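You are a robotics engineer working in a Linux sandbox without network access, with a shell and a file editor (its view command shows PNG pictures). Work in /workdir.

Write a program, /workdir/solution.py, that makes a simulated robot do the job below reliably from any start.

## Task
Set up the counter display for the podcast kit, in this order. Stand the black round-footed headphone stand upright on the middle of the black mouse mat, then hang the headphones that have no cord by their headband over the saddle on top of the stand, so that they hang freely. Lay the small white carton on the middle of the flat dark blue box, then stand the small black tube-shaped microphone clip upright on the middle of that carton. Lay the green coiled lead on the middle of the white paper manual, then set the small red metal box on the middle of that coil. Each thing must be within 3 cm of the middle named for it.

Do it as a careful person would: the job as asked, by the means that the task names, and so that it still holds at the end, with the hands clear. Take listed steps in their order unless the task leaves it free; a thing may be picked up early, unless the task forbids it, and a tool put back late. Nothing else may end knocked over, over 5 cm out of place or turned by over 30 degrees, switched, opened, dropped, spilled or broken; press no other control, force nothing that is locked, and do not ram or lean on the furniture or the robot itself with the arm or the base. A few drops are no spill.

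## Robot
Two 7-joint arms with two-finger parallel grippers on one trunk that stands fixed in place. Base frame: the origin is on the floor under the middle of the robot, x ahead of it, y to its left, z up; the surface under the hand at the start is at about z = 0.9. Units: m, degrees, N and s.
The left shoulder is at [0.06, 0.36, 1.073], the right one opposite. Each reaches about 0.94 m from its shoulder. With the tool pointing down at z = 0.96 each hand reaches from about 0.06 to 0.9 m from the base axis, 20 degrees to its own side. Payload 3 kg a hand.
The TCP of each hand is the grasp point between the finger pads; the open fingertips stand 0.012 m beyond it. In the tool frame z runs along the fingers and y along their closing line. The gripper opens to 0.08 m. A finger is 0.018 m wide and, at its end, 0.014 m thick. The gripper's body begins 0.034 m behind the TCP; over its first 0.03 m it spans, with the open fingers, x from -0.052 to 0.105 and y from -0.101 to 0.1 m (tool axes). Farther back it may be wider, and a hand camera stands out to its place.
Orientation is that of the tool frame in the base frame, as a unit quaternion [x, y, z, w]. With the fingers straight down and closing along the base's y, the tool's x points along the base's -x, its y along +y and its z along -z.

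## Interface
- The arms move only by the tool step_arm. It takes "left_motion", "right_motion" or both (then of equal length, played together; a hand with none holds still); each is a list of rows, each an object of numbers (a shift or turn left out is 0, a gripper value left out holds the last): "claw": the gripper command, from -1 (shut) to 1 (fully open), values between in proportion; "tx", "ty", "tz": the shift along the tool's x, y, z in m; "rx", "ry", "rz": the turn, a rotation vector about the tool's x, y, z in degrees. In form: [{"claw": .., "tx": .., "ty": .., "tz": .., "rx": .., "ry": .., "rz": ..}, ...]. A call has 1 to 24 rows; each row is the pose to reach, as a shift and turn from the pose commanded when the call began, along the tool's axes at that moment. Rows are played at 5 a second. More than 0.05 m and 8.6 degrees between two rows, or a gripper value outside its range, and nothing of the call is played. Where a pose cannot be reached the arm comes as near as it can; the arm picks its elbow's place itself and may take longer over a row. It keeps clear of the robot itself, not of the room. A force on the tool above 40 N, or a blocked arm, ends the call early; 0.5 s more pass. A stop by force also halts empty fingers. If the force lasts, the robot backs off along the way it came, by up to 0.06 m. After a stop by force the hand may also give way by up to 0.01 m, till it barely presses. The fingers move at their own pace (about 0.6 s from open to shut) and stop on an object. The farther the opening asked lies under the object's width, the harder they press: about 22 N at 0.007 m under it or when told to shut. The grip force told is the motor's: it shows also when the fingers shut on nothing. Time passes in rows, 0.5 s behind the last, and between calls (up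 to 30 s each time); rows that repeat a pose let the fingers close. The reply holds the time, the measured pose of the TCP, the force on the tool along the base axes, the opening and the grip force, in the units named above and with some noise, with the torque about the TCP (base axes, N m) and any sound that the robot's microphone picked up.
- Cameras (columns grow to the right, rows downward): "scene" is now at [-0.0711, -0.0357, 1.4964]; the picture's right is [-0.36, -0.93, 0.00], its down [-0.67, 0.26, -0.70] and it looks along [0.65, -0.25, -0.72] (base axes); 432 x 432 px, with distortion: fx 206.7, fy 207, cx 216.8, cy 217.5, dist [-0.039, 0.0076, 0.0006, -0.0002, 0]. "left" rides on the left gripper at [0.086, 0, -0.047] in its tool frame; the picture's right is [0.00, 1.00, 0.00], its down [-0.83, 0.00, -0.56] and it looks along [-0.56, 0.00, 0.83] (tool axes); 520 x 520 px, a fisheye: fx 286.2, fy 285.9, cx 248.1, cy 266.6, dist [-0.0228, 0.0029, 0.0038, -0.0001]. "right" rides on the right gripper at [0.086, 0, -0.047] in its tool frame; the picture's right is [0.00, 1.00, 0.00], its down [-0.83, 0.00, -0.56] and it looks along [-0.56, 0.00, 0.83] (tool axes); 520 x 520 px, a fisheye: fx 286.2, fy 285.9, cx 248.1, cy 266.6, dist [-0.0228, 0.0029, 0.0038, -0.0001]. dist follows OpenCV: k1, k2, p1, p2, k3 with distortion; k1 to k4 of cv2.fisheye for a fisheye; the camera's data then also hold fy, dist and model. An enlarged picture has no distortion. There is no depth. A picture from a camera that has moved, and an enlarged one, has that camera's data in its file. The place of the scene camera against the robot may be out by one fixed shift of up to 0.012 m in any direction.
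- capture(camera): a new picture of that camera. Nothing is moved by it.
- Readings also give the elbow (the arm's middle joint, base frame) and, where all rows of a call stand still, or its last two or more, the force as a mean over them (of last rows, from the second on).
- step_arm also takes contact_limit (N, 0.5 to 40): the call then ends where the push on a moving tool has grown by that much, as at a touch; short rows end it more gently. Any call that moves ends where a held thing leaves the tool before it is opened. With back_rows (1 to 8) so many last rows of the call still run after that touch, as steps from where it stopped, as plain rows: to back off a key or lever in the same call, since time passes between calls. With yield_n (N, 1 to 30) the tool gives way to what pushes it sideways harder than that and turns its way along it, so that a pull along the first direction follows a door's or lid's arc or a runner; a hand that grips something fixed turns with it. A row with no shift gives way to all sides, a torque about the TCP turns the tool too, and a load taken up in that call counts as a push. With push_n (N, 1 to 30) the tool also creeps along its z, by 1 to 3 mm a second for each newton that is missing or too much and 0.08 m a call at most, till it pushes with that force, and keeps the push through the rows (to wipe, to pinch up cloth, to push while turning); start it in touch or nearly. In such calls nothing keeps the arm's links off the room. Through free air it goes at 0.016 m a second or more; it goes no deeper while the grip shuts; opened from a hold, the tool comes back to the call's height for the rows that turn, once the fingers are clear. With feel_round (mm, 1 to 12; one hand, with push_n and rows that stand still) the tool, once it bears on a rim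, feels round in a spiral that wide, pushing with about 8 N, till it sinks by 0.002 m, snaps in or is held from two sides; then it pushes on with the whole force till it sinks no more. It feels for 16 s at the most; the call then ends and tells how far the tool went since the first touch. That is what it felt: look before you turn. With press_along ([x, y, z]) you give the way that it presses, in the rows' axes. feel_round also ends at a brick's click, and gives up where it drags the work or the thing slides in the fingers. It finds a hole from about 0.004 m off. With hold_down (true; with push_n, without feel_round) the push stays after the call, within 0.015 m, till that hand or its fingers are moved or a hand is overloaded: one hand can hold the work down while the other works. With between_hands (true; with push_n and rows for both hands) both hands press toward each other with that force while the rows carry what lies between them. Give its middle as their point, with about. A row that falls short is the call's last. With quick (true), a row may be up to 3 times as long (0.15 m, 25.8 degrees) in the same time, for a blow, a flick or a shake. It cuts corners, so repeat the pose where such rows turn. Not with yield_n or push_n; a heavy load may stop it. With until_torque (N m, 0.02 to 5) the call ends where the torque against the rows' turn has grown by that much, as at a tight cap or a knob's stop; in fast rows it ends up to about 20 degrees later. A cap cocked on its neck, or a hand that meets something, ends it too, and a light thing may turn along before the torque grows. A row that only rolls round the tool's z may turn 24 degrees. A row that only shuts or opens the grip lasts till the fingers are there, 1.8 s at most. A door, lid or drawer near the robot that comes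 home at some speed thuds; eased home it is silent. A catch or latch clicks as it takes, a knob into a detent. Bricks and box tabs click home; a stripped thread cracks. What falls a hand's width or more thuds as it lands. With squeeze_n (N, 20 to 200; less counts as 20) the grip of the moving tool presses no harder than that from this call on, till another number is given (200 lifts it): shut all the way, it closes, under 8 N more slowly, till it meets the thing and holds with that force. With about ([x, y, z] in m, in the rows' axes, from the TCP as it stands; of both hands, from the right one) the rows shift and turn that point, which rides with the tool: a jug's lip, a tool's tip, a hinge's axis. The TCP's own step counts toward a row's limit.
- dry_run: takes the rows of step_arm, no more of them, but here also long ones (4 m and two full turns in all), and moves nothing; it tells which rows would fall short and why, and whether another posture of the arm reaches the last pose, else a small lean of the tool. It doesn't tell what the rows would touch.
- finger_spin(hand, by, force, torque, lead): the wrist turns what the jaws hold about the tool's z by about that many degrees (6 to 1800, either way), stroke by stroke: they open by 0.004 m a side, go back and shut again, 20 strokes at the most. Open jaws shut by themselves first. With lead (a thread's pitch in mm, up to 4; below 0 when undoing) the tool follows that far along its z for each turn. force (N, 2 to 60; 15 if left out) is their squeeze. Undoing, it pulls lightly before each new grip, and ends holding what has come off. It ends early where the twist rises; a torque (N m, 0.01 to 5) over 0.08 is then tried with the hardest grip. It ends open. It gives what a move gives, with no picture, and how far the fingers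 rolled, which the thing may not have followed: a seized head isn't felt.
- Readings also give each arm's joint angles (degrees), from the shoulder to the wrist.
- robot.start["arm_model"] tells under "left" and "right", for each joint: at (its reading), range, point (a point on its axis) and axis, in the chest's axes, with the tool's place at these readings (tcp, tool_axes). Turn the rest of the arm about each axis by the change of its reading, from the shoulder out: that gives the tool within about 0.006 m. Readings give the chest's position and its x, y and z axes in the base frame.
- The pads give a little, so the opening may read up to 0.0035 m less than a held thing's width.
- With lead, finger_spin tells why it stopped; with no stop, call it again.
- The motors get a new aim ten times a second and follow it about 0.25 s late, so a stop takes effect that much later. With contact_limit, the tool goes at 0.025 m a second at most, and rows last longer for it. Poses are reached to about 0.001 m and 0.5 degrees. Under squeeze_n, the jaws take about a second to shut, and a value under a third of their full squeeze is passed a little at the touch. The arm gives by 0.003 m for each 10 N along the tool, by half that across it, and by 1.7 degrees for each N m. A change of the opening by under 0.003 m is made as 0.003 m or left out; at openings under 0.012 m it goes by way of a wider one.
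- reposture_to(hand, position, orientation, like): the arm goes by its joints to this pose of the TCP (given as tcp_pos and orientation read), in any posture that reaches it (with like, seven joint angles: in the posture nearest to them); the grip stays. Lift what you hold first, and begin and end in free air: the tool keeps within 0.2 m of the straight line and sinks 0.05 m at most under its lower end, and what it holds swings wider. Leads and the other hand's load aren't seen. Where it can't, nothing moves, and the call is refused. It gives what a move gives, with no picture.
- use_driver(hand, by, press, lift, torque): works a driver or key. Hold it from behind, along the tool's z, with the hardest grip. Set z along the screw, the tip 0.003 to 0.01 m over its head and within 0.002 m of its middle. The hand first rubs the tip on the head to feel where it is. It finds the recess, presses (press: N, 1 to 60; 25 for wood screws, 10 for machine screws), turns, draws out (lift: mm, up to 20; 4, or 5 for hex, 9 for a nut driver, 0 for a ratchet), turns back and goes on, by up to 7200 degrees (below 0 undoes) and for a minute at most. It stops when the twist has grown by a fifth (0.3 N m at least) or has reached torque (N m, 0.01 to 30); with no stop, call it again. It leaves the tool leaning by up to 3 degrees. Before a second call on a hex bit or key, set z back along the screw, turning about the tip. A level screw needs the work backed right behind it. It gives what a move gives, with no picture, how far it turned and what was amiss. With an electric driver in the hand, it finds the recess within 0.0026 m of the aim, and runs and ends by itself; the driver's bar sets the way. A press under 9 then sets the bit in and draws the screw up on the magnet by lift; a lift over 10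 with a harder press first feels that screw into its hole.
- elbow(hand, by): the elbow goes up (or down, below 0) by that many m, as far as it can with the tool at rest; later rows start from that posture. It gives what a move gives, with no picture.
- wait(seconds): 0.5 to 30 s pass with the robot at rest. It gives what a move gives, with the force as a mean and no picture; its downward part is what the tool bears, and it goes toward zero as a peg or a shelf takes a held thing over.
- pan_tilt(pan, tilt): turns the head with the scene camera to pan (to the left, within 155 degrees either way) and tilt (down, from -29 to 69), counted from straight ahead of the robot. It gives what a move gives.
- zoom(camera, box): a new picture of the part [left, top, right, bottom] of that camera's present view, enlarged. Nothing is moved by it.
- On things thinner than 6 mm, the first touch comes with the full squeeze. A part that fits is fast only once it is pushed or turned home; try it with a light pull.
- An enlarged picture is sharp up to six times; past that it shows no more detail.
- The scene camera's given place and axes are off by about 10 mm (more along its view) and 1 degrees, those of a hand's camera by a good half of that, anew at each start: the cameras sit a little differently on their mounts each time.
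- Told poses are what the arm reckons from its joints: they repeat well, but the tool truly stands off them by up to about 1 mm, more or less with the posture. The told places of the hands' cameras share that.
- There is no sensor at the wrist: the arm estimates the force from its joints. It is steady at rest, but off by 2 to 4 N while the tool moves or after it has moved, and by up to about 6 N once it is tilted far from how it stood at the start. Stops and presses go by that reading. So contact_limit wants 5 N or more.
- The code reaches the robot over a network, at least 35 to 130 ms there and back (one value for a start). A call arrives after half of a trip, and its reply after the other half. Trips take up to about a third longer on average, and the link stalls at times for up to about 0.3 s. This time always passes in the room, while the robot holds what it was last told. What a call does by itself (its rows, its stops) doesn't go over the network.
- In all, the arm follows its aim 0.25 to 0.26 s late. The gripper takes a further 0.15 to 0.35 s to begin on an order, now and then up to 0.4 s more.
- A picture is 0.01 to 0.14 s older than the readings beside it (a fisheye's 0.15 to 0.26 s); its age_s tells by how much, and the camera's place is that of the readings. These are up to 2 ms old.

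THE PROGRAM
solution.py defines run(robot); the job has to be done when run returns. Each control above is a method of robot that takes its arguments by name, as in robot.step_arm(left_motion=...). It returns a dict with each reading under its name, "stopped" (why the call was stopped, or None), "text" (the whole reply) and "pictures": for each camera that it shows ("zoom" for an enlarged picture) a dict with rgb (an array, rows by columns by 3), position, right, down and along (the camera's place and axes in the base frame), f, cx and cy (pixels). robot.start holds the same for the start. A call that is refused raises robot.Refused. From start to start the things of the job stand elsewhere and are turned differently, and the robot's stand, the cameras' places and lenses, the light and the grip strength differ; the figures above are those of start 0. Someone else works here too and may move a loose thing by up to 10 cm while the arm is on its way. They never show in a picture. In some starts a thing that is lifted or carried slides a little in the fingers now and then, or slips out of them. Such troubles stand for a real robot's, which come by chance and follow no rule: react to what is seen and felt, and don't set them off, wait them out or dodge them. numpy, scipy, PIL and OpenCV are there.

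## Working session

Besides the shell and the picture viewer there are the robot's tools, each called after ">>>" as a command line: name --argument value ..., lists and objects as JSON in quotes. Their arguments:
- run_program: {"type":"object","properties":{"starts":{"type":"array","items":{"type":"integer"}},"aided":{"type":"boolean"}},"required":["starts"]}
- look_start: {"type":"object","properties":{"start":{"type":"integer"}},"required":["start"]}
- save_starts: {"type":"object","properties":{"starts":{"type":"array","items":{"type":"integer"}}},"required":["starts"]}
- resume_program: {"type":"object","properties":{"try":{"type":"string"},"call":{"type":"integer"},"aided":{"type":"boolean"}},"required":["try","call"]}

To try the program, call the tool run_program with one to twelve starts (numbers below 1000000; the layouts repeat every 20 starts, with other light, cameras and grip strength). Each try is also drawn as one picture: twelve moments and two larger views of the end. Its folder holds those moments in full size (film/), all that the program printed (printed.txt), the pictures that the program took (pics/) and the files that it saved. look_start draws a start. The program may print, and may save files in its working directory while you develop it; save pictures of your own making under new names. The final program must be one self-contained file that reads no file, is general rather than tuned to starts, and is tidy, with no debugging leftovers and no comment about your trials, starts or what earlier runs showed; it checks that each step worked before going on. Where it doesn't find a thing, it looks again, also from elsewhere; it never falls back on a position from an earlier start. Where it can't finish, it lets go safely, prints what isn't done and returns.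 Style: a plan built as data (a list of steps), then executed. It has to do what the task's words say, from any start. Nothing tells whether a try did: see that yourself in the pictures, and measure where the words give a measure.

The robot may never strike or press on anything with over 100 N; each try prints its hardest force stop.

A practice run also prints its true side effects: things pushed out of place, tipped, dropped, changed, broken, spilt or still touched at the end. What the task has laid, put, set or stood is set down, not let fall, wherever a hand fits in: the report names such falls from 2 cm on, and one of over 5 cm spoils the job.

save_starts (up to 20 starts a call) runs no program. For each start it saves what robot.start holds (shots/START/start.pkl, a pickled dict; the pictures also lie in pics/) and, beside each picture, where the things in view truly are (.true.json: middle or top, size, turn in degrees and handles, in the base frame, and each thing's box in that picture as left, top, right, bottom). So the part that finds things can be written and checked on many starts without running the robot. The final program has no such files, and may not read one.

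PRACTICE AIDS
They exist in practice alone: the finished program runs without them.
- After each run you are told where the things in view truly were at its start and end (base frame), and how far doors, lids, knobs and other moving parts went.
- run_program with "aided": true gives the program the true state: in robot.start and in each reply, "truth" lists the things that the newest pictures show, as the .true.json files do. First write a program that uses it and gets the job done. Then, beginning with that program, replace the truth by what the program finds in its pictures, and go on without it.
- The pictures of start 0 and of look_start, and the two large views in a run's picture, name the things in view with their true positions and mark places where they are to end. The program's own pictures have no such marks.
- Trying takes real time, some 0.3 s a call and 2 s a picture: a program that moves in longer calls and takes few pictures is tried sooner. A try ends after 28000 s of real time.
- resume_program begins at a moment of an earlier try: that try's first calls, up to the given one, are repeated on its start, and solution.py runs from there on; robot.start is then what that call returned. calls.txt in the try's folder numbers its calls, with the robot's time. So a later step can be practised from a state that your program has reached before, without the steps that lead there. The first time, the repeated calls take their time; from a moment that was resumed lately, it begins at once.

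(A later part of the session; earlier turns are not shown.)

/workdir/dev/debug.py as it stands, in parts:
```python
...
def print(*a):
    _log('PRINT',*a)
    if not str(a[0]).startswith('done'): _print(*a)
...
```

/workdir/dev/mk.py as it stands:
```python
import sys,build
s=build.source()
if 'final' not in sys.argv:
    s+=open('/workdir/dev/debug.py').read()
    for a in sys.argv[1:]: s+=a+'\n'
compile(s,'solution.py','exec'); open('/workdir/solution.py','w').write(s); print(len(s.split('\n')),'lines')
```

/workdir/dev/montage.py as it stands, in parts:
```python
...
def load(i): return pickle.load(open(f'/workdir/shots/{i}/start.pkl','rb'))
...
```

>>> run_program --starts '[1010,1011,1012,1013,1014,1015,1016,1017,1018,1019]'

```text
start 1010: the program ran to its end; ended at 233 s after 133 calls; force stops 0; side effects: none; picture: runs/035_start1010/film.png
truly, at the start (base frame, m): headphone stand middle [0.393, 0.185, 1.011], turned -169.0 degrees; mouse mat middle [0.423, -0.04, 0.901], turned 97.0 degrees; spare headphones middle [0.413, -0.382, 1.004], turned 8.0 degrees; headphone stand saddle top [0.393, 0.185, 1.121], turned -169.0 degrees; microphone carton middle [0.778, 0.163, 0.93], turned 0.0 degrees; adapter box middle [0.708, -0.142, 0.925], turned -98.0 degrees; microphone clip middle [0.431, 0.419, 0.935], turned 42.0 degrees; coiled lead middle [0.731, -0.689, 0.915], turned 32.0 degrees; manual middle [0.45, -0.755, 0.907], turned 67.0 degrees; direct box middle [0.621, -0.354, 0.912], turned -117.0 degrees
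truly, at the end (base frame, m): headphone stand middle [0.422, -0.041, 1.014], turned 37.0 degrees; mouse mat middle [0.423, -0.04, 0.901], turned 97.0 degrees; spare headphones middle [0.423, -0.043, 1.032], turned 36.0 degrees; headphone stand saddle top [0.422, -0.042, 1.124], turned 37.0 degrees; microphone carton middle [0.708, -0.142, 0.98], turned -129.0 degrees; adapter box middle [0.708, -0.142, 0.925], turned -98.0 degrees; microphone clip middle [0.708, -0.145, 1.045], turned 38.0 degrees; coiled lead middle [0.45, -0.754, 0.927], turned 37.0 degrees; manual middle [0.451, -0.755, 0.907], turned 67.0 degrees; direct box middle [0.456, -0.765, 0.953], turned -120.0 degrees; boom forearm middle [0.199, 0.595, 1.275], turned to -0.0 degrees (shut -40.0, open 60.0); rear case latch middle [0.221, -0.826, 1.174], turned to -0.0 degrees (shut 0.0, open 80.0)
truly, parts that move: rear case latch turns from 0 (shut) to 80 (open) degrees: -0 at the start, -0 to -0 on the way, -0 at the end; boom forearm turns from -40 (shut) to 60 (open) degrees: -0 at the start, -0 to -0 on the way, -0 at the end; channel four level knob turns from 0 (shut) to 270 (open) degrees: 110 at the start, 110 to 110 on the way, 110 at the end; channel four bass knob turns from 0 (shut) to 270 (open) degrees: 70 at the start, 70 to 70 on the way, 70 at the end; channel three level knob turns from 0 (shut) to 270 (open) degrees: 160 at the start, 160 to 160 on the way, 160 at the end; channel four treble knob turns from 0 (shut) to 270 (open) degrees: 135 at the start, 135 to 135 on the way, 135 at the end; channel three bass knob turns from 0 (shut) to 270 (open) degrees: 110 at the start, 110 to 110 on the way, 110 at the end; channel two level knob turns from 0 (shut) to 270 (open) degrees: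 135 at the start, 135 to 135 on the way, 135 at the end
done: stand the headphone stand on the mouse mat
done: hang the headphones over the stand's saddle
done: lay the carton on the blue box
done: stand the microphone clip on the carton
done: lay the coiled lead on the manual
done: set the red box on the coil

start 1011: the program ran to its end; ended at 258 s after 155 calls; force stops 0; side effects: none; picture: runs/035_start1011/film.png
truly, at the start (base frame, m): headphone stand middle [0.501, 0.269, 1.011], turned 85.0 degrees; mouse mat middle [0.443, 0.021, 0.901], turned -179.0 degrees; spare headphones middle [0.426, -0.184, 1.004], turned -176.0 degrees; headphone stand saddle top [0.501, 0.269, 1.121], turned 85.0 degrees; microphone carton middle [0.71, 0.169, 0.93], turned 0.0 degrees; adapter box middle [0.779, -0.126, 0.925], turned 50.0 degrees; microphone clip middle [0.34, 0.226, 0.935], turned 65.0 degrees; coiled lead middle [0.708, -0.484, 0.915], turned -86.0 degrees; manual middle [0.493, -0.601, 0.907], turned 61.0 degrees; direct box middle [0.781, -0.361, 0.912], turned 154.0 degrees
truly, at the end (base frame, m): headphone stand middle [0.442, 0.023, 1.014], turned 2.0 degrees; mouse mat middle [0.443, 0.021, 0.901], turned -179.0 degrees; spare headphones middle [0.442, 0.023, 1.032], turned -178.0 degrees; headphone stand saddle top [0.442, 0.023, 1.124], turned 2.0 degrees; microphone carton middle [0.778, -0.126, 0.98], turned 50.0 degrees; adapter box middle [0.779, -0.126, 0.925], turned 50.0 degrees; microphone clip middle [0.779, -0.125, 1.045], turned 58.0 degrees; coiled lead middle [0.494, -0.6, 0.926], turned -89.0 degrees; manual middle [0.493, -0.601, 0.907], turned 61.0 degrees; direct box middle [0.51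, -0.599, 0.952], turned 115.0 degrees; rear case latch middle [0.17, -0.726, 1.174], turned to -0.0 degrees (shut 0.0, open 80.0)
truly, parts that move: rear case latch turns from 0 (shut) to 80 (open) degrees: -0 at the start, -0 to -0 on the way, -0 at the end; channel four level knob turns from 0 (shut) to 270 (open) degrees: 110 at the start, 110 to 110 on the way, 110 at the end; channel four bass knob turns from 0 (shut) to 270 (open) degrees: 70 at the start, 70 to 70 on the way, 70 at the end; channel three level knob turns from 0 (shut) to 270 (open) degrees: 160 at the start, 160 to 160 on the way, 160 at the end; channel four treble knob turns from 0 (shut) to 270 (open) degrees: 135 at the start, 135 to 135 on the way, 135 at the end; channel three bass knob turns from 0 (shut) to 270 (open) degrees: 110 at the start, 110 to 110 on the way, 110 at the end; channel three treble knob turns from 0 (shut) to 270 (open) degrees: 70 at the start, 70 to 70 on the way, 70 at the end; channel four input slides from 0 (shut) to 0 (open) mm: -0 at the start, -0 to -0 on the way, -0 at the end
lay the carton on the blue box: carton slipped in the fingers
done: stand the headphone stand on the mouse mat
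done: hang the headphones over the stand's saddle
done: lay the carton on the blue box
done: stand the microphone clip on the carton
done: lay the coiled lead on the manual
done: set the red box on the coil

start 1012: the program ran to its end; ended at 250 s after 142 calls; force stops 0; side effects: none; picture: runs/035_start1012/film.png
truly, at the start (base frame, m): headphone stand middle [0.421, 0.19, 1.011], turned 138.0 degrees; mouse mat middle [0.473, -0.021, 0.901], turned -97.0 degrees; spare headphones middle [0.397, -0.299, 1.004], turned 92.0 degrees; headphone stand saddle top [0.421, 0.19, 1.121], turned 138.0 degrees; microphone carton middle [0.733, 0.074, 0.93], turned 0.0 degrees; adapter box middle [0.786, -0.164, 0.925], turned -38.0 degrees; microphone clip middle [0.461, 0.576, 0.935], turned 25.0 degrees; coiled lead middle [0.744, -0.658, 0.915], turned 123.0 degrees; manual middle [0.494, -0.621, 0.907], turned 21.0 degrees; direct box middle [0.708, -0.421, 0.912], turned -135.0 degrees
truly, at the end (base frame, m): headphone stand middle [0.472, -0.019, 1.014], turned 23.0 degrees; mouse mat middle [0.473, -0.021, 0.901], turned -97.0 degrees; spare headphones middle [0.472, -0.02, 1.032], turned 23.0 degrees; headphone stand saddle top [0.472, -0.019, 1.124], turned 23.0 degrees; microphone carton middle [0.788, -0.163, 0.98], turned -38.0 degrees; adapter box middle [0.786, -0.164, 0.925], turned -38.0 degrees; microphone clip middle [0.788, -0.164, 1.045], turned 3.0 degrees; coiled lead middle [0.493, -0.624, 0.926], turned 111.0 degrees; manual middle [0.494, -0.622, 0.907], turned 21.0 degrees; direct box middle [0.505, -0.619, 0.953], turned -95.0 degrees; rear case latch middle [0.17, -0.726, 1.174], turned to -0.0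 degrees (shut 0.0, open 80.0)
truly, parts that move: rear case latch turns from 0 (shut) to 80 (open) degrees: -0 at the start, -0 to -0 on the way, -0 at the end; channel four level knob turns from 0 (shut) to 270 (open) degrees: 110 at the start, 110 to 110 on the way, 110 at the end; channel four bass knob turns from 0 (shut) to 270 (open) degrees: 70 at the start, 70 to 70 on the way, 70 at the end; channel three level knob turns from 0 (shut) to 270 (open) degrees: 160 at the start, 160 to 160 on the way, 160 at the end; channel four treble knob turns from 0 (shut) to 270 (open) degrees: 135 at the start, 135 to 135 on the way, 135 at the end; channel three bass knob turns from 0 (shut) to 270 (open) degrees: 110 at the start, 110 to 110 on the way, 110 at the end; channel two level knob turns from 0 (shut) to 270 (open) degrees: 135 at the start, 135 to 135 on the way, 135 at the end; channel two bass knob turns from 0 (shut) to 270 (open) degrees: 160 at the start, 160 to 160 on the way, 160 at the end
done: stand the headphone stand on the mouse mat
done: hang the headphones over the stand's saddle
done: lay the carton on the blue box
done: stand the microphone clip on the carton
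done: lay the coiled lead on the manual
done: set the red box on the coil

start 1013: the program ran to its end; ended at 191 s after 121 calls; force stops 0; side effects: none; picture: runs/035_start1013/film.png
truly, at the start (base frame, m): headphone stand middle [0.446, 0.269, 1.011], turned 105.0 degrees; mouse mat middle [0.4, 0.054, 0.901], turned -90.0 degrees; spare headphones middle [0.336, -0.128, 1.004], turned -155.0 degrees; headphone stand saddle top [0.446, 0.269, 1.121], turned 105.0 degrees; microphone carton middle [0.622, 0.243, 0.93], turned 0.0 degrees; adapter box middle [0.656, -0.061, 0.925], turned 91.0 degrees; microphone clip middle [0.468, 0.392, 0.935], turned -117.0 degrees; coiled lead middle [0.717, -0.539, 0.915], turned 11.0 degrees; manual middle [0.363, -0.646, 0.907], turned 44.0 degrees; direct box middle [0.609, -0.214, 0.912], turned -103.0 degrees
truly, at the end (base frame, m): headphone stand middle [0.401, 0.055, 1.014], turned 0.0 degrees; mouse mat middle [0.4, 0.054, 0.901], turned -90.0 degrees; spare headphones middle [0.4, 0.053, 1.032], turned 180.0 degrees; headphone stand saddle top [0.401, 0.055, 1.124], turned 0.0 degrees; microphone carton middle [0.655, -0.06, 0.98], turned 92.0 degrees; adapter box middle [0.656, -0.061, 0.925], turned 91.0 degrees; microphone clip middle [0.654, -0.062, 1.045], turned -102.0 degrees; coiled lead middle [0.362, -0.646, 0.926], turned -16.0 degrees; manual middle [0.363, -0.647, 0.907], turned 44.0 degrees; direct box middle [0.366, -0.634, 0.954], turned -40.0 degrees; rear case latch middle [0.121, -0.726, 1.174], turned to -0.0 degrees (shut 0.0, open 80.0)
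truly, parts that move: rear case latch turns from 0 (shut) to 80 (open) degrees: -0 at the start, -0 to -0 on the way, -0 at the end; channel four level knob turns from 0 (shut) to 270 (open) degrees: 110 at the start, 110 to 110 on the way, 110 at the end; channel four bass knob turns from 0 (shut) to 270 (open) degrees: 70 at the start, 70 to 70 on the way, 70 at the end; channel four treble knob turns from 0 (shut) to 270 (open) degrees: 135 at the start, 135 to 135 on the way, 135 at the end; channel three level knob turns from 0 (shut) to 270 (open) degrees: 160 at the start, 160 to 160 on the way, 160 at the end; channel three bass knob turns from 0 (shut) to 270 (open) degrees: 110 at the start, 110 to 110 on the way, 110 at the end; channel three treble knob turns from 0 (shut) to 270 (open) degrees: 70 at the start, 70 to 70 on the way, 70 at the end; channel four input slides from 0 (shut) to 0 (open) mm: -0 at the start, -0 to -0 on the way, -0 at the end
done: stand the headphone stand on the mouse mat
done: hang the headphones over the stand's saddle
done: lay the carton on the blue box
done: stand the microphone clip on the carton
done: lay the coiled lead on the manual
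done: set the red box on the coil

start 1014: the program ran to its end; ended at 248 s after 147 calls; force stops 0; side effects: none; picture: runs/035_start1014/film.png
truly, at the start (base frame, m): headphone stand middle [0.383, 0.141, 1.011], turned -38.0 degrees; mouse mat middle [0.422, -0.116, 0.901], turned 146.0 degrees; spare headphones middle [0.452, -0.369, 1.004], turned -42.0 degrees; headphone stand saddle top [0.383, 0.141, 1.121], turned -38.0 degrees; microphone carton middle [0.769, 0.061, 0.93], turned 0.0 degrees; adapter box middle [0.77, -0.194, 0.925], turned -133.0 degrees; microphone clip middle [0.556, 0.129, 0.935], turned 80.0 degrees; coiled lead middle [0.7, -0.645, 0.915], turned 104.0 degrees; manual middle [0.492, -0.664, 0.907], turned -103.0 degrees; direct box middle [0.652, -0.439, 0.912], turned 46.0 degrees
truly, at the end (base frame, m): headphone stand middle [0.423, -0.114, 1.014], turned -4.0 degrees; mouse mat middle [0.422, -0.116, 0.901], turned 146.0 degrees; spare headphones middle [0.424, -0.116, 1.032], turned -4.0 degrees; headphone stand saddle top [0.423, -0.115, 1.124], turned -4.0 degrees; microphone carton middle [0.771, -0.194, 0.98], turned -103.0 degrees; adapter box middle [0.77, -0.194, 0.925], turned -133.0 degrees; microphone clip middle [0.771, -0.195, 1.045], turned 73.0 degrees; coiled lead middle [0.491, -0.665, 0.926], turned 108.0 degrees; manual middle [0.492, -0.665, 0.907], turned -103.0 degrees; direct box middle [0.507, -0.661, 0.952], turned 84.0 degrees; boom forearm middle [0.149, 0.595, 1.275], turned to -0.0 degrees (shut -40.0, open 60.0)
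truly, parts that move: rear case latch turns from 0 (shut) to 80 (open) degrees: -0 at the start, -0 to -0 on the way, -0 at the end; boom forearm turns from -40 (shut) to 60 (open) degrees: -0 at the start, -0 to -0 on the way, -0 at the end; channel four level knob turns from 0 (shut) to 270 (open) degrees: 110 at the start, 110 to 110 on the way, 110 at the end; channel four bass knob turns from 0 (shut) to 270 (open) degrees: 70 at the start, 70 to 70 on the way, 70 at the end; channel three level knob turns from 0 (shut) to 270 (open) degrees: 160 at the start, 160 to 160 on the way, 160 at the end; channel four treble knob turns from 0 (shut) to 270 (open) degrees: 135 at the start, 135 to 135 on the way, 135 at the end; channel three bass knob turns from 0 (shut) to 270 (open) degrees: 110 at the start, 110 to 110 on the way, 110 at the end; channel two level knob turns from 0 (shut) to 270 (open) degrees: 135 at the start, 135 to 135 on the way, 135 at the end
stand the headphone stand on the mouse mat: stand not where it was
done: stand the headphone stand on the mouse mat
done: hang the headphones over the stand's saddle
done: lay the carton on the blue box
done: stand the microphone clip on the carton
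done: lay the coiled lead on the manual
done: set the red box on the coil

start 1015: the program ran to its end; ended at 348 s after 200 calls; force stops 0; side effects: none; picture: runs/035_start1015/film.png
truly, at the start (base frame, m): headphone stand middle [0.551, 0.32, 1.011], turned -57.0 degrees; mouse mat middle [0.421, 0.055, 0.901], turned -98.0 degrees; spare headphones middle [0.409, -0.219, 1.004], turned 1.0 degrees; headphone stand saddle top [0.551, 0.32, 1.121], turned -57.0 degrees; microphone carton middle [0.717, 0.13, 0.93], turned 0.0 degrees; adapter box middle [0.747, -0.14, 0.925], turned 158.0 degrees; microphone clip middle [0.339, 0.472, 0.935], turned 158.0 degrees; coiled lead middle [0.606, -0.649, 0.915], turned -4.0 degrees; manual middle [0.511, -0.454, 0.904], turned -91.0 degrees; direct box middle [0.777, -0.343, 0.912], turned 92.0 degrees
truly, at the end (base frame, m): headphone stand middle [0.419, 0.056, 1.014], turned 22.0 degrees; mouse mat middle [0.421, 0.055, 0.901], turned -98.0 degrees; spare headphones middle [0.42, 0.055, 1.032], turned 23.0 degrees; headphone stand saddle top [0.419, 0.056, 1.124], turned 22.0 degrees; microphone carton middle [0.747, -0.138, 0.98], turned -22.0 degrees; adapter box middle [0.747, -0.14, 0.925], turned 158.0 degrees; microphone clip middle [0.339, 0.472, 0.935], turned 158.0 degrees; coiled lead middle [0.513, -0.454, 0.923], turned 1.0 degrees; manual middle [0.511, -0.454, 0.904], turned -91.0 degrees; direct box middle [0.514, -0.467, 0.95], turned 155.0 degrees; rear case latch middle [0.17, -0.726, 1.174], turned to -0.0 degrees (shut 0.0, open 80.0)
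truly, parts that move: rear case latch turns from 0 (shut) to 80 (open) degrees: -0 at the start, -0 to -0 on the way, -0 at the end; channel four level knob turns from 0 (shut) to 270 (open) degrees: 110 at the start, 110 to 110 on the way, 110 at the end; channel four bass knob turns from 0 (shut) to 270 (open) degrees: 70 at the start, 70 to 70 on the way, 70 at the end; channel four treble knob turns from 0 (shut) to 270 (open) degrees: 135 at the start, 135 to 135 on the way, 135 at the end; channel three level knob turns from 0 (shut) to 270 (open) degrees: 160 at the start, 160 to 160 on the way, 160 at the end; channel three bass knob turns from 0 (shut) to 270 (open) degrees: 110 at the start, 110 to 110 on the way, 110 at the end; channel three treble knob turns from 0 (shut) to 270 (open) degrees: 70 at the start, 70 to 70 on the way, 70 at the end; channel four input slides from 0 (shut) to 0 (open) mm: -0 at the start, -0 to -0 on the way, -0 at the end
hang the headphones over the stand's saddle: clip not where it was
stand the microphone clip on the carton: the fingers did not close on the clip as they should
stand the microphone clip on the carton: clip not where it was
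stand the microphone clip on the carton: no way to move the clip
stand the microphone clip on the carton: no way to move the clip
stand the microphone clip on the carton: clip not where it was
stand the microphone clip on the carton: the fingers met something on their way to the clip
stand the microphone clip on the carton: the fingers did not close on the clip as they should
stand the microphone clip on the carton: the fingers did not close on the clip as they should
stand the microphone clip on the carton: the fingers did not close on the clip as they should
done: stand the headphone stand on the mouse mat
done: hang the headphones over the stand's saddle
done: lay the carton on the blue box
NOT DONE: stand the microphone clip on the carton
done: lay the coiled lead on the manual
done: set the red box on the coil

start 1016: the program ran to its end; ended at 214 s after 138 calls; force stops 0; side effects: none; picture: runs/035_start1016/film.png
truly, at the start (base frame, m): headphone stand middle [0.386, 0.076, 1.011], turned -118.0 degrees; mouse mat middle [0.378, -0.147, 0.901], turned -101.0 degrees; spare headphones middle [0.477, -0.381, 1.004], turned -55.0 degrees; headphone stand saddle top [0.386, 0.076, 1.121], turned -118.0 degrees; microphone carton middle [0.621, -0.07, 0.93], turned 0.0 degrees; adapter box middle [0.765, -0.248, 0.925], turned -178.0 degrees; microphone clip middle [0.634, 0.238, 0.935], turned 149.0 degrees; coiled lead middle [0.794, -0.442, 0.915], turned -80.0 degrees; manual middle [0.511, -0.62, 0.904], turned -113.0 degrees; direct box middle [0.614, -0.44, 0.912], turned -93.0 degrees
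truly, at the end (base frame, m): headphone stand middle [0.379, -0.147, 1.014], turned 19.0 degrees; mouse mat middle [0.378, -0.147, 0.901], turned -101.0 degrees; spare headphones middle [0.38, -0.149, 1.032], turned 20.0 degrees; headphone stand saddle top [0.379, -0.148, 1.124], turned 19.0 degrees; microphone carton middle [0.763, -0.248, 0.98], turned 1.0 degrees; adapter box middle [0.765, -0.248, 0.925], turned -178.0 degrees; microphone clip middle [0.763, -0.248, 1.045], turned 122.0 degrees; coiled lead middle [0.509, -0.621, 0.923], turned -82.0 degrees; manual middle [0.511, -0.62, 0.904], turned -113.0 degrees; direct box middle [0.523, -0.619, 0.95], turned -108.0 degrees; rear case latch middle [0.171, -0.726, 1.174], turned to -0.0 degrees (shut 0.0, open 80.0)
truly, parts that move: rear case latch turns from 0 (shut) to 80 (open) degrees: -0 at the start, -0 to -0 on the way, -0 at the end; channel four level knob turns from 0 (shut) to 270 (open) degrees: 110 at the start, 110 to 110 on the way, 110 at the end; channel four bass knob turns from 0 (shut) to 270 (open) degrees: 70 at the start, 70 to 70 on the way, 70 at the end; channel three level knob turns from 0 (shut) to 270 (open) degrees: 160 at the start, 160 to 160 on the way, 160 at the end; channel four treble knob turns from 0 (shut) to 270 (open) degrees: 135 at the start, 135 to 135 on the way, 135 at the end; channel three bass knob turns from 0 (shut) to 270 (open) degrees: 110 at the start, 110 to 110 on the way, 110 at the end; channel two level knob turns from 0 (shut) to 270 (open) degrees: 135 at the start, 135 to 135 on the way, 135 at the end; channel four input slides from 0 (shut) to 0 (open) mm: -0 at the start, -0 to -0 on the way, -0 at the end
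lay the carton on the blue box: carton not where it was
done: stand the headphone stand on the mouse mat
done: hang the headphones over the stand's saddle
done: lay the carton on the blue box
done: stand the microphone clip on the carton
done: lay the coiled lead on the manual
done: set the red box on the coil

start 1017: the program ran to its end; ended at 238 s after 140 calls; force stops 0; side effects: none; picture: runs/035_start1017/film.png
truly, at the start (base frame, m): headphone stand middle [0.389, 0.263, 1.011], turned 61.0 degrees; mouse mat middle [0.476, -0.017, 0.901], turned 124.0 degrees; spare headphones middle [0.473, -0.302, 1.004], turned -126.0 degrees; headphone stand saddle top [0.39, 0.263, 1.121], turned 61.0 degrees; microphone carton middle [0.642, 0.029, 0.93], turned 0.0 degrees; adapter box middle [0.821, 0.053, 0.925], turned 53.0 degrees; microphone clip middle [0.587, 0.353, 0.935], turned 139.0 degrees; coiled lead middle [0.748, -0.629, 0.915], turned -47.0 degrees; manual middle [0.47, -0.523, 0.908], turned 135.0 degrees; direct box middle [0.688, -0.28, 0.912], turned -6.0 degrees
truly, at the end (base frame, m): headphone stand middle [0.475, -0.015, 1.014], turned 4.0 degrees; mouse mat middle [0.476, -0.017, 0.901], turned 124.0 degrees; spare headphones middle [0.475, -0.016, 1.032], turned -176.0 degrees; headphone stand saddle top [0.475, -0.016, 1.124], turned 4.0 degrees; microphone carton middle [0.824, 0.051, 0.98], turned 53.0 degrees; adapter box middle [0.821, 0.053, 0.925], turned 53.0 degrees; microphone clip middle [0.823, 0.051, 1.045], turned 86.0 degrees; coiled lead middle [0.47, -0.518, 0.927], turned -45.0 degrees; manual middle [0.47, -0.523, 0.908], turned 134.0 degrees; direct box middle [0.481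, -0.508, 0.953], turned -22.0 degrees; boom forearm middle [0.199, 0.645, 1.275], turned to -0.0 degrees (shut -40.0, open 60.0); rear case latch middle [0.221, -0.776, 1.174], turned to -0.0 degrees (shut 0.0, open 80.0)
truly, parts that move: case lid turns from 0 (shut) to 88 (open) degrees: 0 at the start, 0 to 0 on the way, 0 at the end; rear case latch turns from 0 (shut) to 80 (open) degrees: -0 at the start, -0 to -0 on the way, -0 at the end; front case latch turns from 0 (shut) to 80 (open) degrees: -0 at the start, -0 to -0 on the way, -0 at the end; boom forearm turns from -40 (shut) to 60 (open) degrees: -0 at the start, -0 to -0 on the way, -0 at the end; channel four bass knob turns from 0 (shut) to 270 (open) degrees: 70 at the start, 70 to 70 on the way, 70 at the end; channel four level knob turns from 0 (shut) to 270 (open) degrees: 110 at the start, 110 to 110 on the way, 110 at the end; channel four treble knob turns from 0 (shut) to 270 (open) degrees: 135 at the start, 135 to 135 on the way, 135 at the end; channel four input slides from 0 (shut) to 0 (open) mm: -0 at the start, -0 to -0 on the way, -0 at the end
done: stand the headphone stand on the mouse mat
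done: hang the headphones over the stand's saddle
done: lay the carton on the blue box
done: stand the microphone clip on the carton
done: lay the coiled lead on the manual
done: set the red box on the coil

start 1018: the program ran to its end; ended at 218 s after 123 calls; force stops 0; side effects: none; picture: runs/035_start1018/film.png
truly, at the start (base frame, m): headphone stand middle [0.55, 0.05, 1.011], turned -87.0 degrees; mouse mat middle [0.412, -0.146, 0.901], turned 178.0 degrees; spare headphones middle [0.343, -0.363, 1.004], turned -38.0 degrees; headphone stand saddle top [0.55, 0.05, 1.121], turned -87.0 degrees; microphone carton middle [0.796, -0.087, 0.93], turned 0.0 degrees; adapter box middle [0.656, -0.224, 0.925], turned -14.0 degrees; microphone clip middle [0.466, 0.237, 0.935], turned 48.0 degrees; coiled lead middle [0.75, -0.499, 0.915], turned 69.0 degrees; manual middle [0.476, -0.65, 0.907], turned -172.0 degrees; direct box middle [0.598, -0.461, 0.912], turned 5.0 degrees
truly, at the end (base frame, m): headphone stand middle [0.411, -0.146, 1.014], turned -2.0 degrees; mouse mat middle [0.412, -0.146, 0.901], turned 178.0 degrees; spare headphones middle [0.411, -0.146, 1.032], turned -1.0 degrees; headphone stand saddle top [0.411, -0.146, 1.124], turned -2.0 degrees; microphone carton middle [0.656, -0.222, 0.98], turned -14.0 degrees; adapter box middle [0.656, -0.224, 0.925], turned -14.0 degrees; microphone clip middle [0.655, -0.221, 1.045], turned 61.0 degrees; coiled lead middle [0.474, -0.65, 0.926], turned 68.0 degrees; manual middle [0.477, -0.65, 0.907], turned -172.0 degrees; direct box middle [0.488, -0.657, 0.953], turned 42.0 degrees; rear case latch middle [0.171, -0.726, 1.174], turned to -0.0 degrees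 (shut 0.0, open 80.0)
truly, parts that move: rear case latch turns from 0 (shut) to 80 (open) degrees: -0 at the start, -0 to -0 on the way, -0 at the end; channel four level knob turns from 0 (shut) to 270 (open) degrees: 110 at the start, 110 to 110 on the way, 110 at the end; channel four bass knob turns from 0 (shut) to 270 (open) degrees: 70 at the start, 70 to 70 on the way, 70 at the end; channel four treble knob turns from 0 (shut) to 270 (open) degrees: 135 at the start, 135 to 135 on the way, 135 at the end; channel three level knob turns from 0 (shut) to 270 (open) degrees: 160 at the start, 160 to 160 on the way, 160 at the end; channel three bass knob turns from 0 (shut) to 270 (open) degrees: 110 at the start, 110 to 110 on the way, 110 at the end; channel four input slides from 0 (shut) to 0 (open) mm: -0 at the start, -0 to -0 on the way, -0 at the end; case lid turns from 0 (shut) to 88 (open) degrees: 0 at the start, 0 to 0 on the way, 0 at the end
done: stand the headphone stand on the mouse mat
done: hang the headphones over the stand's saddle
done: lay the carton on the blue box
done: stand the microphone clip on the carton
done: lay the coiled lead on the manual
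done: set the red box on the coil

start 1019: the program ran to its end; ended at 208 s after 123 calls; force stops 0; side effects: none; picture: runs/035_start1019/film.png
truly, at the start (base frame, m): headphone stand middle [0.369, 0.011, 1.011], turned -15.0 degrees; mouse mat middle [0.402, -0.261, 0.901], turned -98.0 degrees; spare headphones middle [0.362, -0.507, 1.004], turned 99.0 degrees; headphone stand saddle top [0.369, 0.011, 1.121], turned -15.0 degrees; microphone carton middle [0.724, -0.073, 0.93], turned 0.0 degrees; adapter box middle [0.724, -0.296, 0.925], turned 166.0 degrees; microphone clip middle [0.308, 0.203, 0.935], turned -140.0 degrees; coiled lead middle [0.711, -0.785, 0.915], turned 11.0 degrees; manual middle [0.454, -0.857, 0.907], turned 79.0 degrees; direct box middle [0.678, -0.54, 0.912], turned 15.0 degrees
truly, at the end (base frame, m): headphone stand middle [0.401, -0.261, 1.014], turned -8.0 degrees; mouse mat middle [0.402, -0.261, 0.901], turned -98.0 degrees; spare headphones middle [0.401, -0.261, 1.032], turned 173.0 degrees; headphone stand saddle top [0.401, -0.261, 1.124], turned -8.0 degrees; microphone carton middle [0.724, -0.296, 0.98], turned -14.0 degrees; adapter box middle [0.724, -0.296, 0.925], turned 166.0 degrees; microphone clip middle [0.723, -0.298, 1.045], turned -153.0 degrees; coiled lead middle [0.454, -0.859, 0.926], turned 19.0 degrees; manual middle [0.454, -0.857, 0.907], turned 79.0 degrees; direct box middle [0.46, -0.874, 0.953], turned -6.0 degrees; boom forearm middle [0.149, 0.495, 1.275], turned to -0.0 degrees (shut -40.0, open 60.0)
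truly, parts that move: boom forearm turns from -40 (shut) to 60 (open) degrees: -0 at the start, -0 to -0 on the way, -0 at the end; channel four level knob turns from 0 (shut) to 270 (open) degrees: 110 at the start, 110 to 110 on the way, 110 at the end; channel four bass knob turns from 0 (shut) to 270 (open) degrees: 70 at the start, 70 to 70 on the way, 70 at the end; channel three level knob turns from 0 (shut) to 270 (open) degrees: 160 at the start, 160 to 160 on the way, 160 at the end; channel four treble knob turns from 0 (shut) to 270 (open) degrees: 135 at the start, 135 to 135 on the way, 135 at the end; channel three bass knob turns from 0 (shut) to 270 (open) degrees: 110 at the start, 110 to 110 on the way, 110 at the end; channel four input slides from 0 (shut) to 0 (open) mm: -0 at the start, -0 to -0 on the way, -0 at the end; channel three input slides from 0 (shut) to 0 (open) mm: -0 at the start, -0 to -0 on the way, -0 at the end
done: stand the headphone stand on the mouse mat
done: hang the headphones over the stand's saddle
done: lay the carton on the blue box
done: stand the microphone clip on the carton
done: lay the coiled lead on the manual
done: set the red box on the coil
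```

View /workdir/runs/035_start1015/film.png

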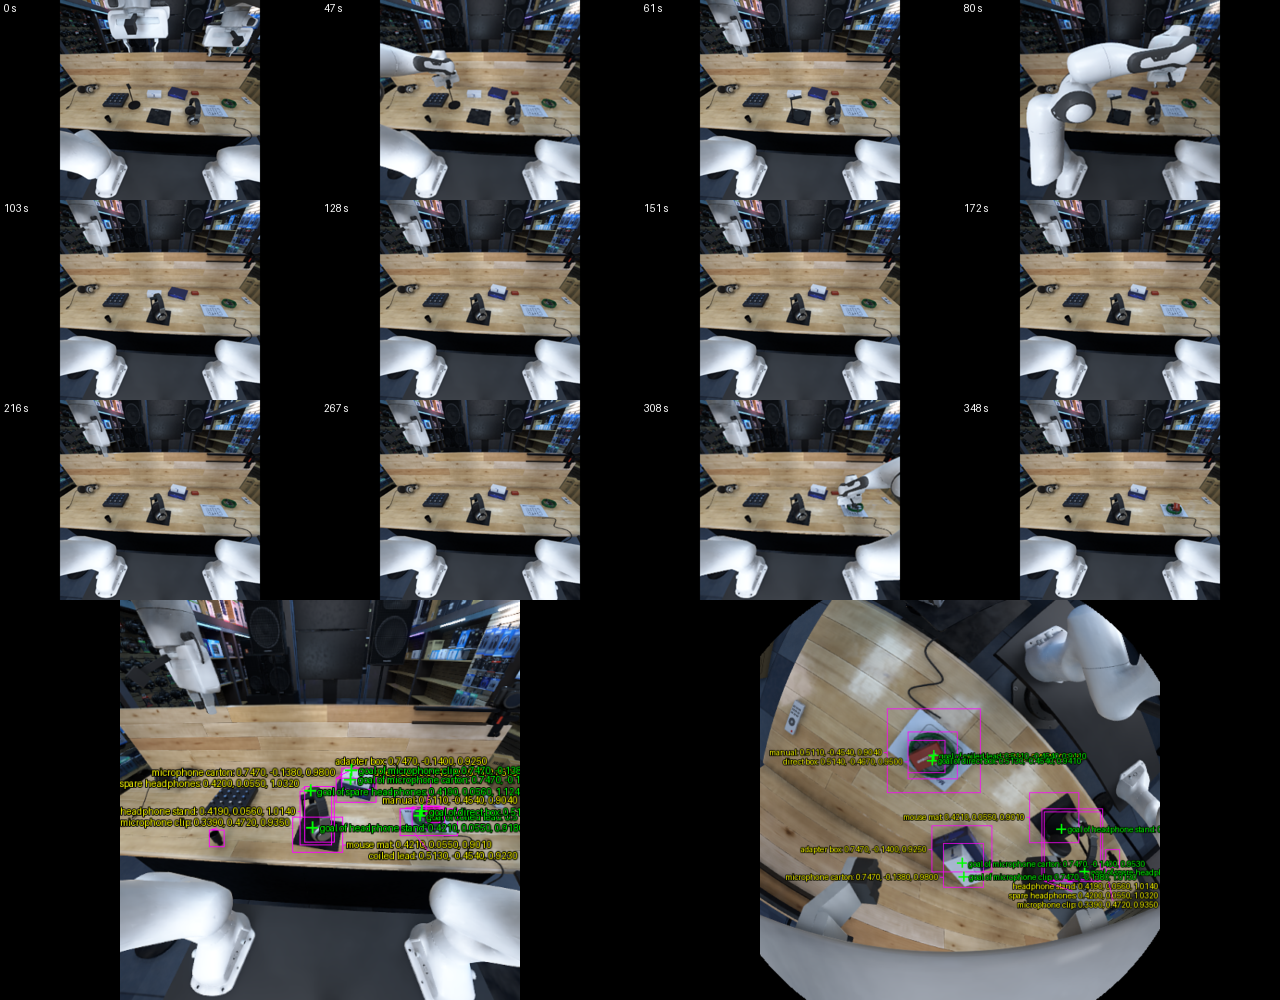

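```bash
cd /workdir/dev; python mk.py
```

```text
2285 lines
```

>>> run_program --starts '[1015]' --aided true

```text
start 1015: the program ran to its end; ended at 207 s after 123 calls; force stops 0; side effects: none; picture: runs/036_start1015/film.png
truly, at the start (base frame, m): headphone stand middle [0.551, 0.32, 1.011], turned -57.0 degrees; mouse mat middle [0.421, 0.055, 0.901], turned -98.0 degrees; spare headphones middle [0.409, -0.219, 1.004], turned 1.0 degrees; headphone stand saddle top [0.551, 0.32, 1.121], turned -57.0 degrees; microphone carton middle [0.717, 0.13, 0.93], turned 0.0 degrees; adapter box middle [0.747, -0.14, 0.925], turned 158.0 degrees; microphone clip middle [0.339, 0.472, 0.935], turned 158.0 degrees; coiled lead middle [0.606, -0.649, 0.915], turned -4.0 degrees; manual middle [0.511, -0.454, 0.904], turned -91.0 degrees; direct box middle [0.777, -0.343, 0.912], turned 92.0 degrees
truly, at the end (base frame, m): headphone stand middle [0.419, 0.057, 1.014], turned 22.0 degrees; mouse mat middle [0.421, 0.055, 0.901], turned -98.0 degrees; spare headphones middle [0.419, 0.057, 1.032], turned 24.0 degrees; headphone stand saddle top [0.419, 0.057, 1.124], turned 22.0 degrees; microphone carton middle [0.748, -0.137, 0.98], turned -23.0 degrees; adapter box middle [0.747, -0.14, 0.925], turned 158.0 degrees; microphone clip middle [0.745, -0.135, 1.045], turned -138.0 degrees; coiled lead middle [0.512, -0.452, 0.923], turned -2.0 degrees; manual middle [0.511, -0.454, 0.904], turned -91.0 degrees; direct box middle [0.513, -0.465, 0.95], turned 154.0 degrees; rear case latch middle [0.17, -0.726, 1.174], turned to -0.0 degrees (shut 0.0, open 80.0)
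truly, parts that move: rear case latch turns from 0 (shut) to 80 (open) degrees: -0 at the start, -0 to -0 on the way, -0 at the end; channel four level knob turns from 0 (shut) to 270 (open) degrees: 110 at the start, 110 to 110 on the way, 110 at the end; channel four bass knob turns from 0 (shut) to 270 (open) degrees: 70 at the start, 70 to 70 on the way, 70 at the end; channel four treble knob turns from 0 (shut) to 270 (open) degrees: 135 at the start, 135 to 135 on the way, 135 at the end; channel three level knob turns from 0 (shut) to 270 (open) degrees: 160 at the start, 160 to 160 on the way, 160 at the end; channel three bass knob turns from 0 (shut) to 270 (open) degrees: 110 at the start, 110 to 110 on the way, 110 at the end; channel three treble knob turns from 0 (shut) to 270 (open) degrees: 70 at the start, 70 to 70 on the way, 70 at the end; channel four input slides from 0 (shut) to 0 (open) mm: -0 at the start, -0 to -0 on the way, -0 at the end
```

```bash
cd /workdir/runs/035_start1015; ls pics | tr '\n' ' ' | cut -c1-900; echo; ls pics | wc -l; for f in $(ls pics/*.json | grep -v true | sed -n '1,60p'); do python -c "
import json,sys; d=json.load(open('$f')); print('$f'[5:-5], [round(x,2) for x in d['position']], end='; ')"; done; echo; sed -n 1,22p ../036_start1015/log.txt | grep -v "step_arm\|reposture" | cut -c1-150
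```

```text
000_left.json 000_left.png 000_right.json 000_right.png 000_scene.json 000_scene.png 002_right.json 002_right.png 005_right.json 005_right.png 007_left.json 007_left.png 009_left.json 009_left.png 010_scene.json 010_scene.png 013_left.json 013_left.png 015_left.json 015_left.png 018_left.json 018_left.png 022_left.json 022_left.png 030_left.json 030_left.png 031_right.json 031_right.png 032_scene.json 032_scene.png 034_right.json 034_right.png 038_left.json 038_left.png 041_left.json 041_left.png 042_right.json 042_right.png 043_scene.json 043_scene.png 046_left.json 046_left.png 048_left.json 048_left.png 051_left.json 051_left.png 055_left.json 055_left.png 058_left.json 058_left.png 065_left.json 065_left.png 066_right.json 066_right.png 067_scene.json 067_scene.png 069_right.json 069_right.png 072_right.json 072_right.png 075_right.json 075_right.png 079_right.json 079_right.png 086_

188
000_left [0.23, 0.1, 1.49]; 000_right [0.36, -0.27, 1.45]; 000_scene [-0.06, 0.0, 1.5]; 002_right [0.29, -0.53, 1.45]; 005_right [0.31, -0.55, 1.47]; 007_left [0.31, 0.1, 1.47]; 009_left [0.31, 0.38, 1.47]; 010_scene [-0.06, 0.0, 1.5]; 013_left [0.63, 0.37, 1.29]; 015_left [0.63, 0.37, 1.22]; 018_left [0.63, 0.37, 1.16]; 022_left [0.39, 0.14, 1.19]; 030_left [0.31, 0.38, 1.47]; 031_right [0.31, -0.55, 1.47]; 032_scene [-0.06, 0.0, 1.5]; 034_right [0.44, -0.65, 1.27]; 038_left [0.32, -0.22, 1.28]; 041_left [0.31, 0.38, 1.47]; 042_right [0.31, -0.56, 1.47]; 043_scene [-0.06, 0.0, 1.5]; 046_left [0.32, -0.22, 1.28]; 048_left [0.32, -0.22, 1.21]; 051_left [0.32, -0.22, 1.15]; 055_left [0.37, -0.04, 1.2]; 058_left [0.34, 0.02, 1.2]; 065_left [0.31, 0.37, 1.47]; 066_right [0.31, -0.55, 1.47]; 067_scene [-0.06, 0.0, 1.5]; 069_right [0.72, 0.01, 1.09]; 072_right [0.72, 0.01, 1.02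]; 075_right [0.72, 0.02, 0.97]; 079_right [0.71, -0.24, 1.04]; 086_left [0.31, 0.38, 1.47]; 087_right [0.31, -0.56, 1.47]; 088_scene [-0.06, 0.0, 1.5]; 091_right [0.52, -0.65, 1.11]; 093_right [0.52, -0.65, 1.04]; 096_right [0.52, -0.65, 0.99]; 102_left [0.31, 0.38, 1.47]; 103_right [0.31, -0.55, 1.47]; 104_scene [-0.06, 0.0, 1.5]; 107_right [0.48, -0.64, 1.05]; 109_right [0.48, -0.65, 0.98]; 112_left [0.31, 0.38, 1.47]; 113_right [0.31, -0.55, 1.47]; 114_scene [-0.06, 0.0, 1.5]; 115_left [0.31, 0.38, 1.47]; 116_right [0.31, -0.55, 1.47]; 117_scene [-0.06, 0.0, 1.5]; 118_left [0.31, 0.38, 1.47]; 119_right [0.31, -0.55, 1.47]; 120_scene [-0.06, 0.0, 1.5]; 123_right [0.54, -0.63, 1.13]; 125_left [0.31, 0.38, 1.47]; 126_right [0.31, -0.55, 1.47]; 127_scene [-0.06, 0.0, 1.5]; 130_right [0.47, -0.64, 1.05]; 132_right [0.47, -0.66, 0.98]; 137_left [0.31, 0.38, 1.47]; 138_right [0.31, -0.55, 1.47]; 
[  3.1 #2] capture right frame 0
[  5.7 #4] capture right frame 1
[  7.2 #6] capture left frame 2
[ 10.5 #8] capture left frame 3
[ 10.5 #9] capture scene frame 4
[ 10.5 #9] corner 0.2680000000000002 -0.9610000000000176 20.1s {'left': [1.3, -1.7, -9.8, -0.0, -0.4, 0.9], 'right': [-0.6, 8.5, -5.6, -0.1, 0.2, 0.4]
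[ 10.5 #9]    blue box q 0.98 n 1235 at [ 0.747 -0.139  0.925] y158 t0 ERR 0 1 0 a0 (tilt 0)
[ 10.5 #9]    red box q 0.99 n 463 at [ 0.776 -0.343  0.911] y92 t0 ERR -1 0 -1 a0 (tilt 0)
[ 10.5 #9]    coil q 0.94 n 1835 at [ 0.605 -0.649  0.914] y-3 t0 ERR -1 0 -1 a1 (tilt 0)
[ 10.5 #9]    manual LOST
[ 10.5 #9]    carton q 0.99 n 782 at [0.717 0.13  0.93 ] y0 t0 ERR 0 0 0 a0 (tilt 0)
[ 10.5 #9]    mixer q 0.97 n 1069 at [0.62  0.541 0.925] y0 t0
[ 10.5 #9]    headphones q 0.97 n 1439 at [ 0.409 -0.218  1.004] y1 t0 ERR 0 1 0 a0 (tilt 0)
[ 10.5 #9]    mat q 0.99 n 987 at [0.42  0.055 0.902] y81 t0 ERR -1 0 1 a0 (tilt 0)
[ 10.5 #9]    stand q 0.97 n 1026 at [0.551 0.321 1.011] y-57 t0 ERR 0 1 0 a0 (tilt 0)
[ 10.5 #9]    clip q 0.48 n 260 at [ 0.598 -0.652  0.935] y3 t0 ERR 259 -1124 0 a0 (tilt 0)
[ 10.5 #9]   seek manual 0.25 q 0.93 n 898 at [ 0.51  -0.454  0.907] y89 t1 ERR -1 0 3 a0 (tilt 0) 1.5s
[ 10.5 #9]   LOCATE manual  q 0.93 v 8 at [ 0.51  -0.454  0.907] y89 t1 ERR -1 0 3 a0 (tilt 0) 1.5s
```

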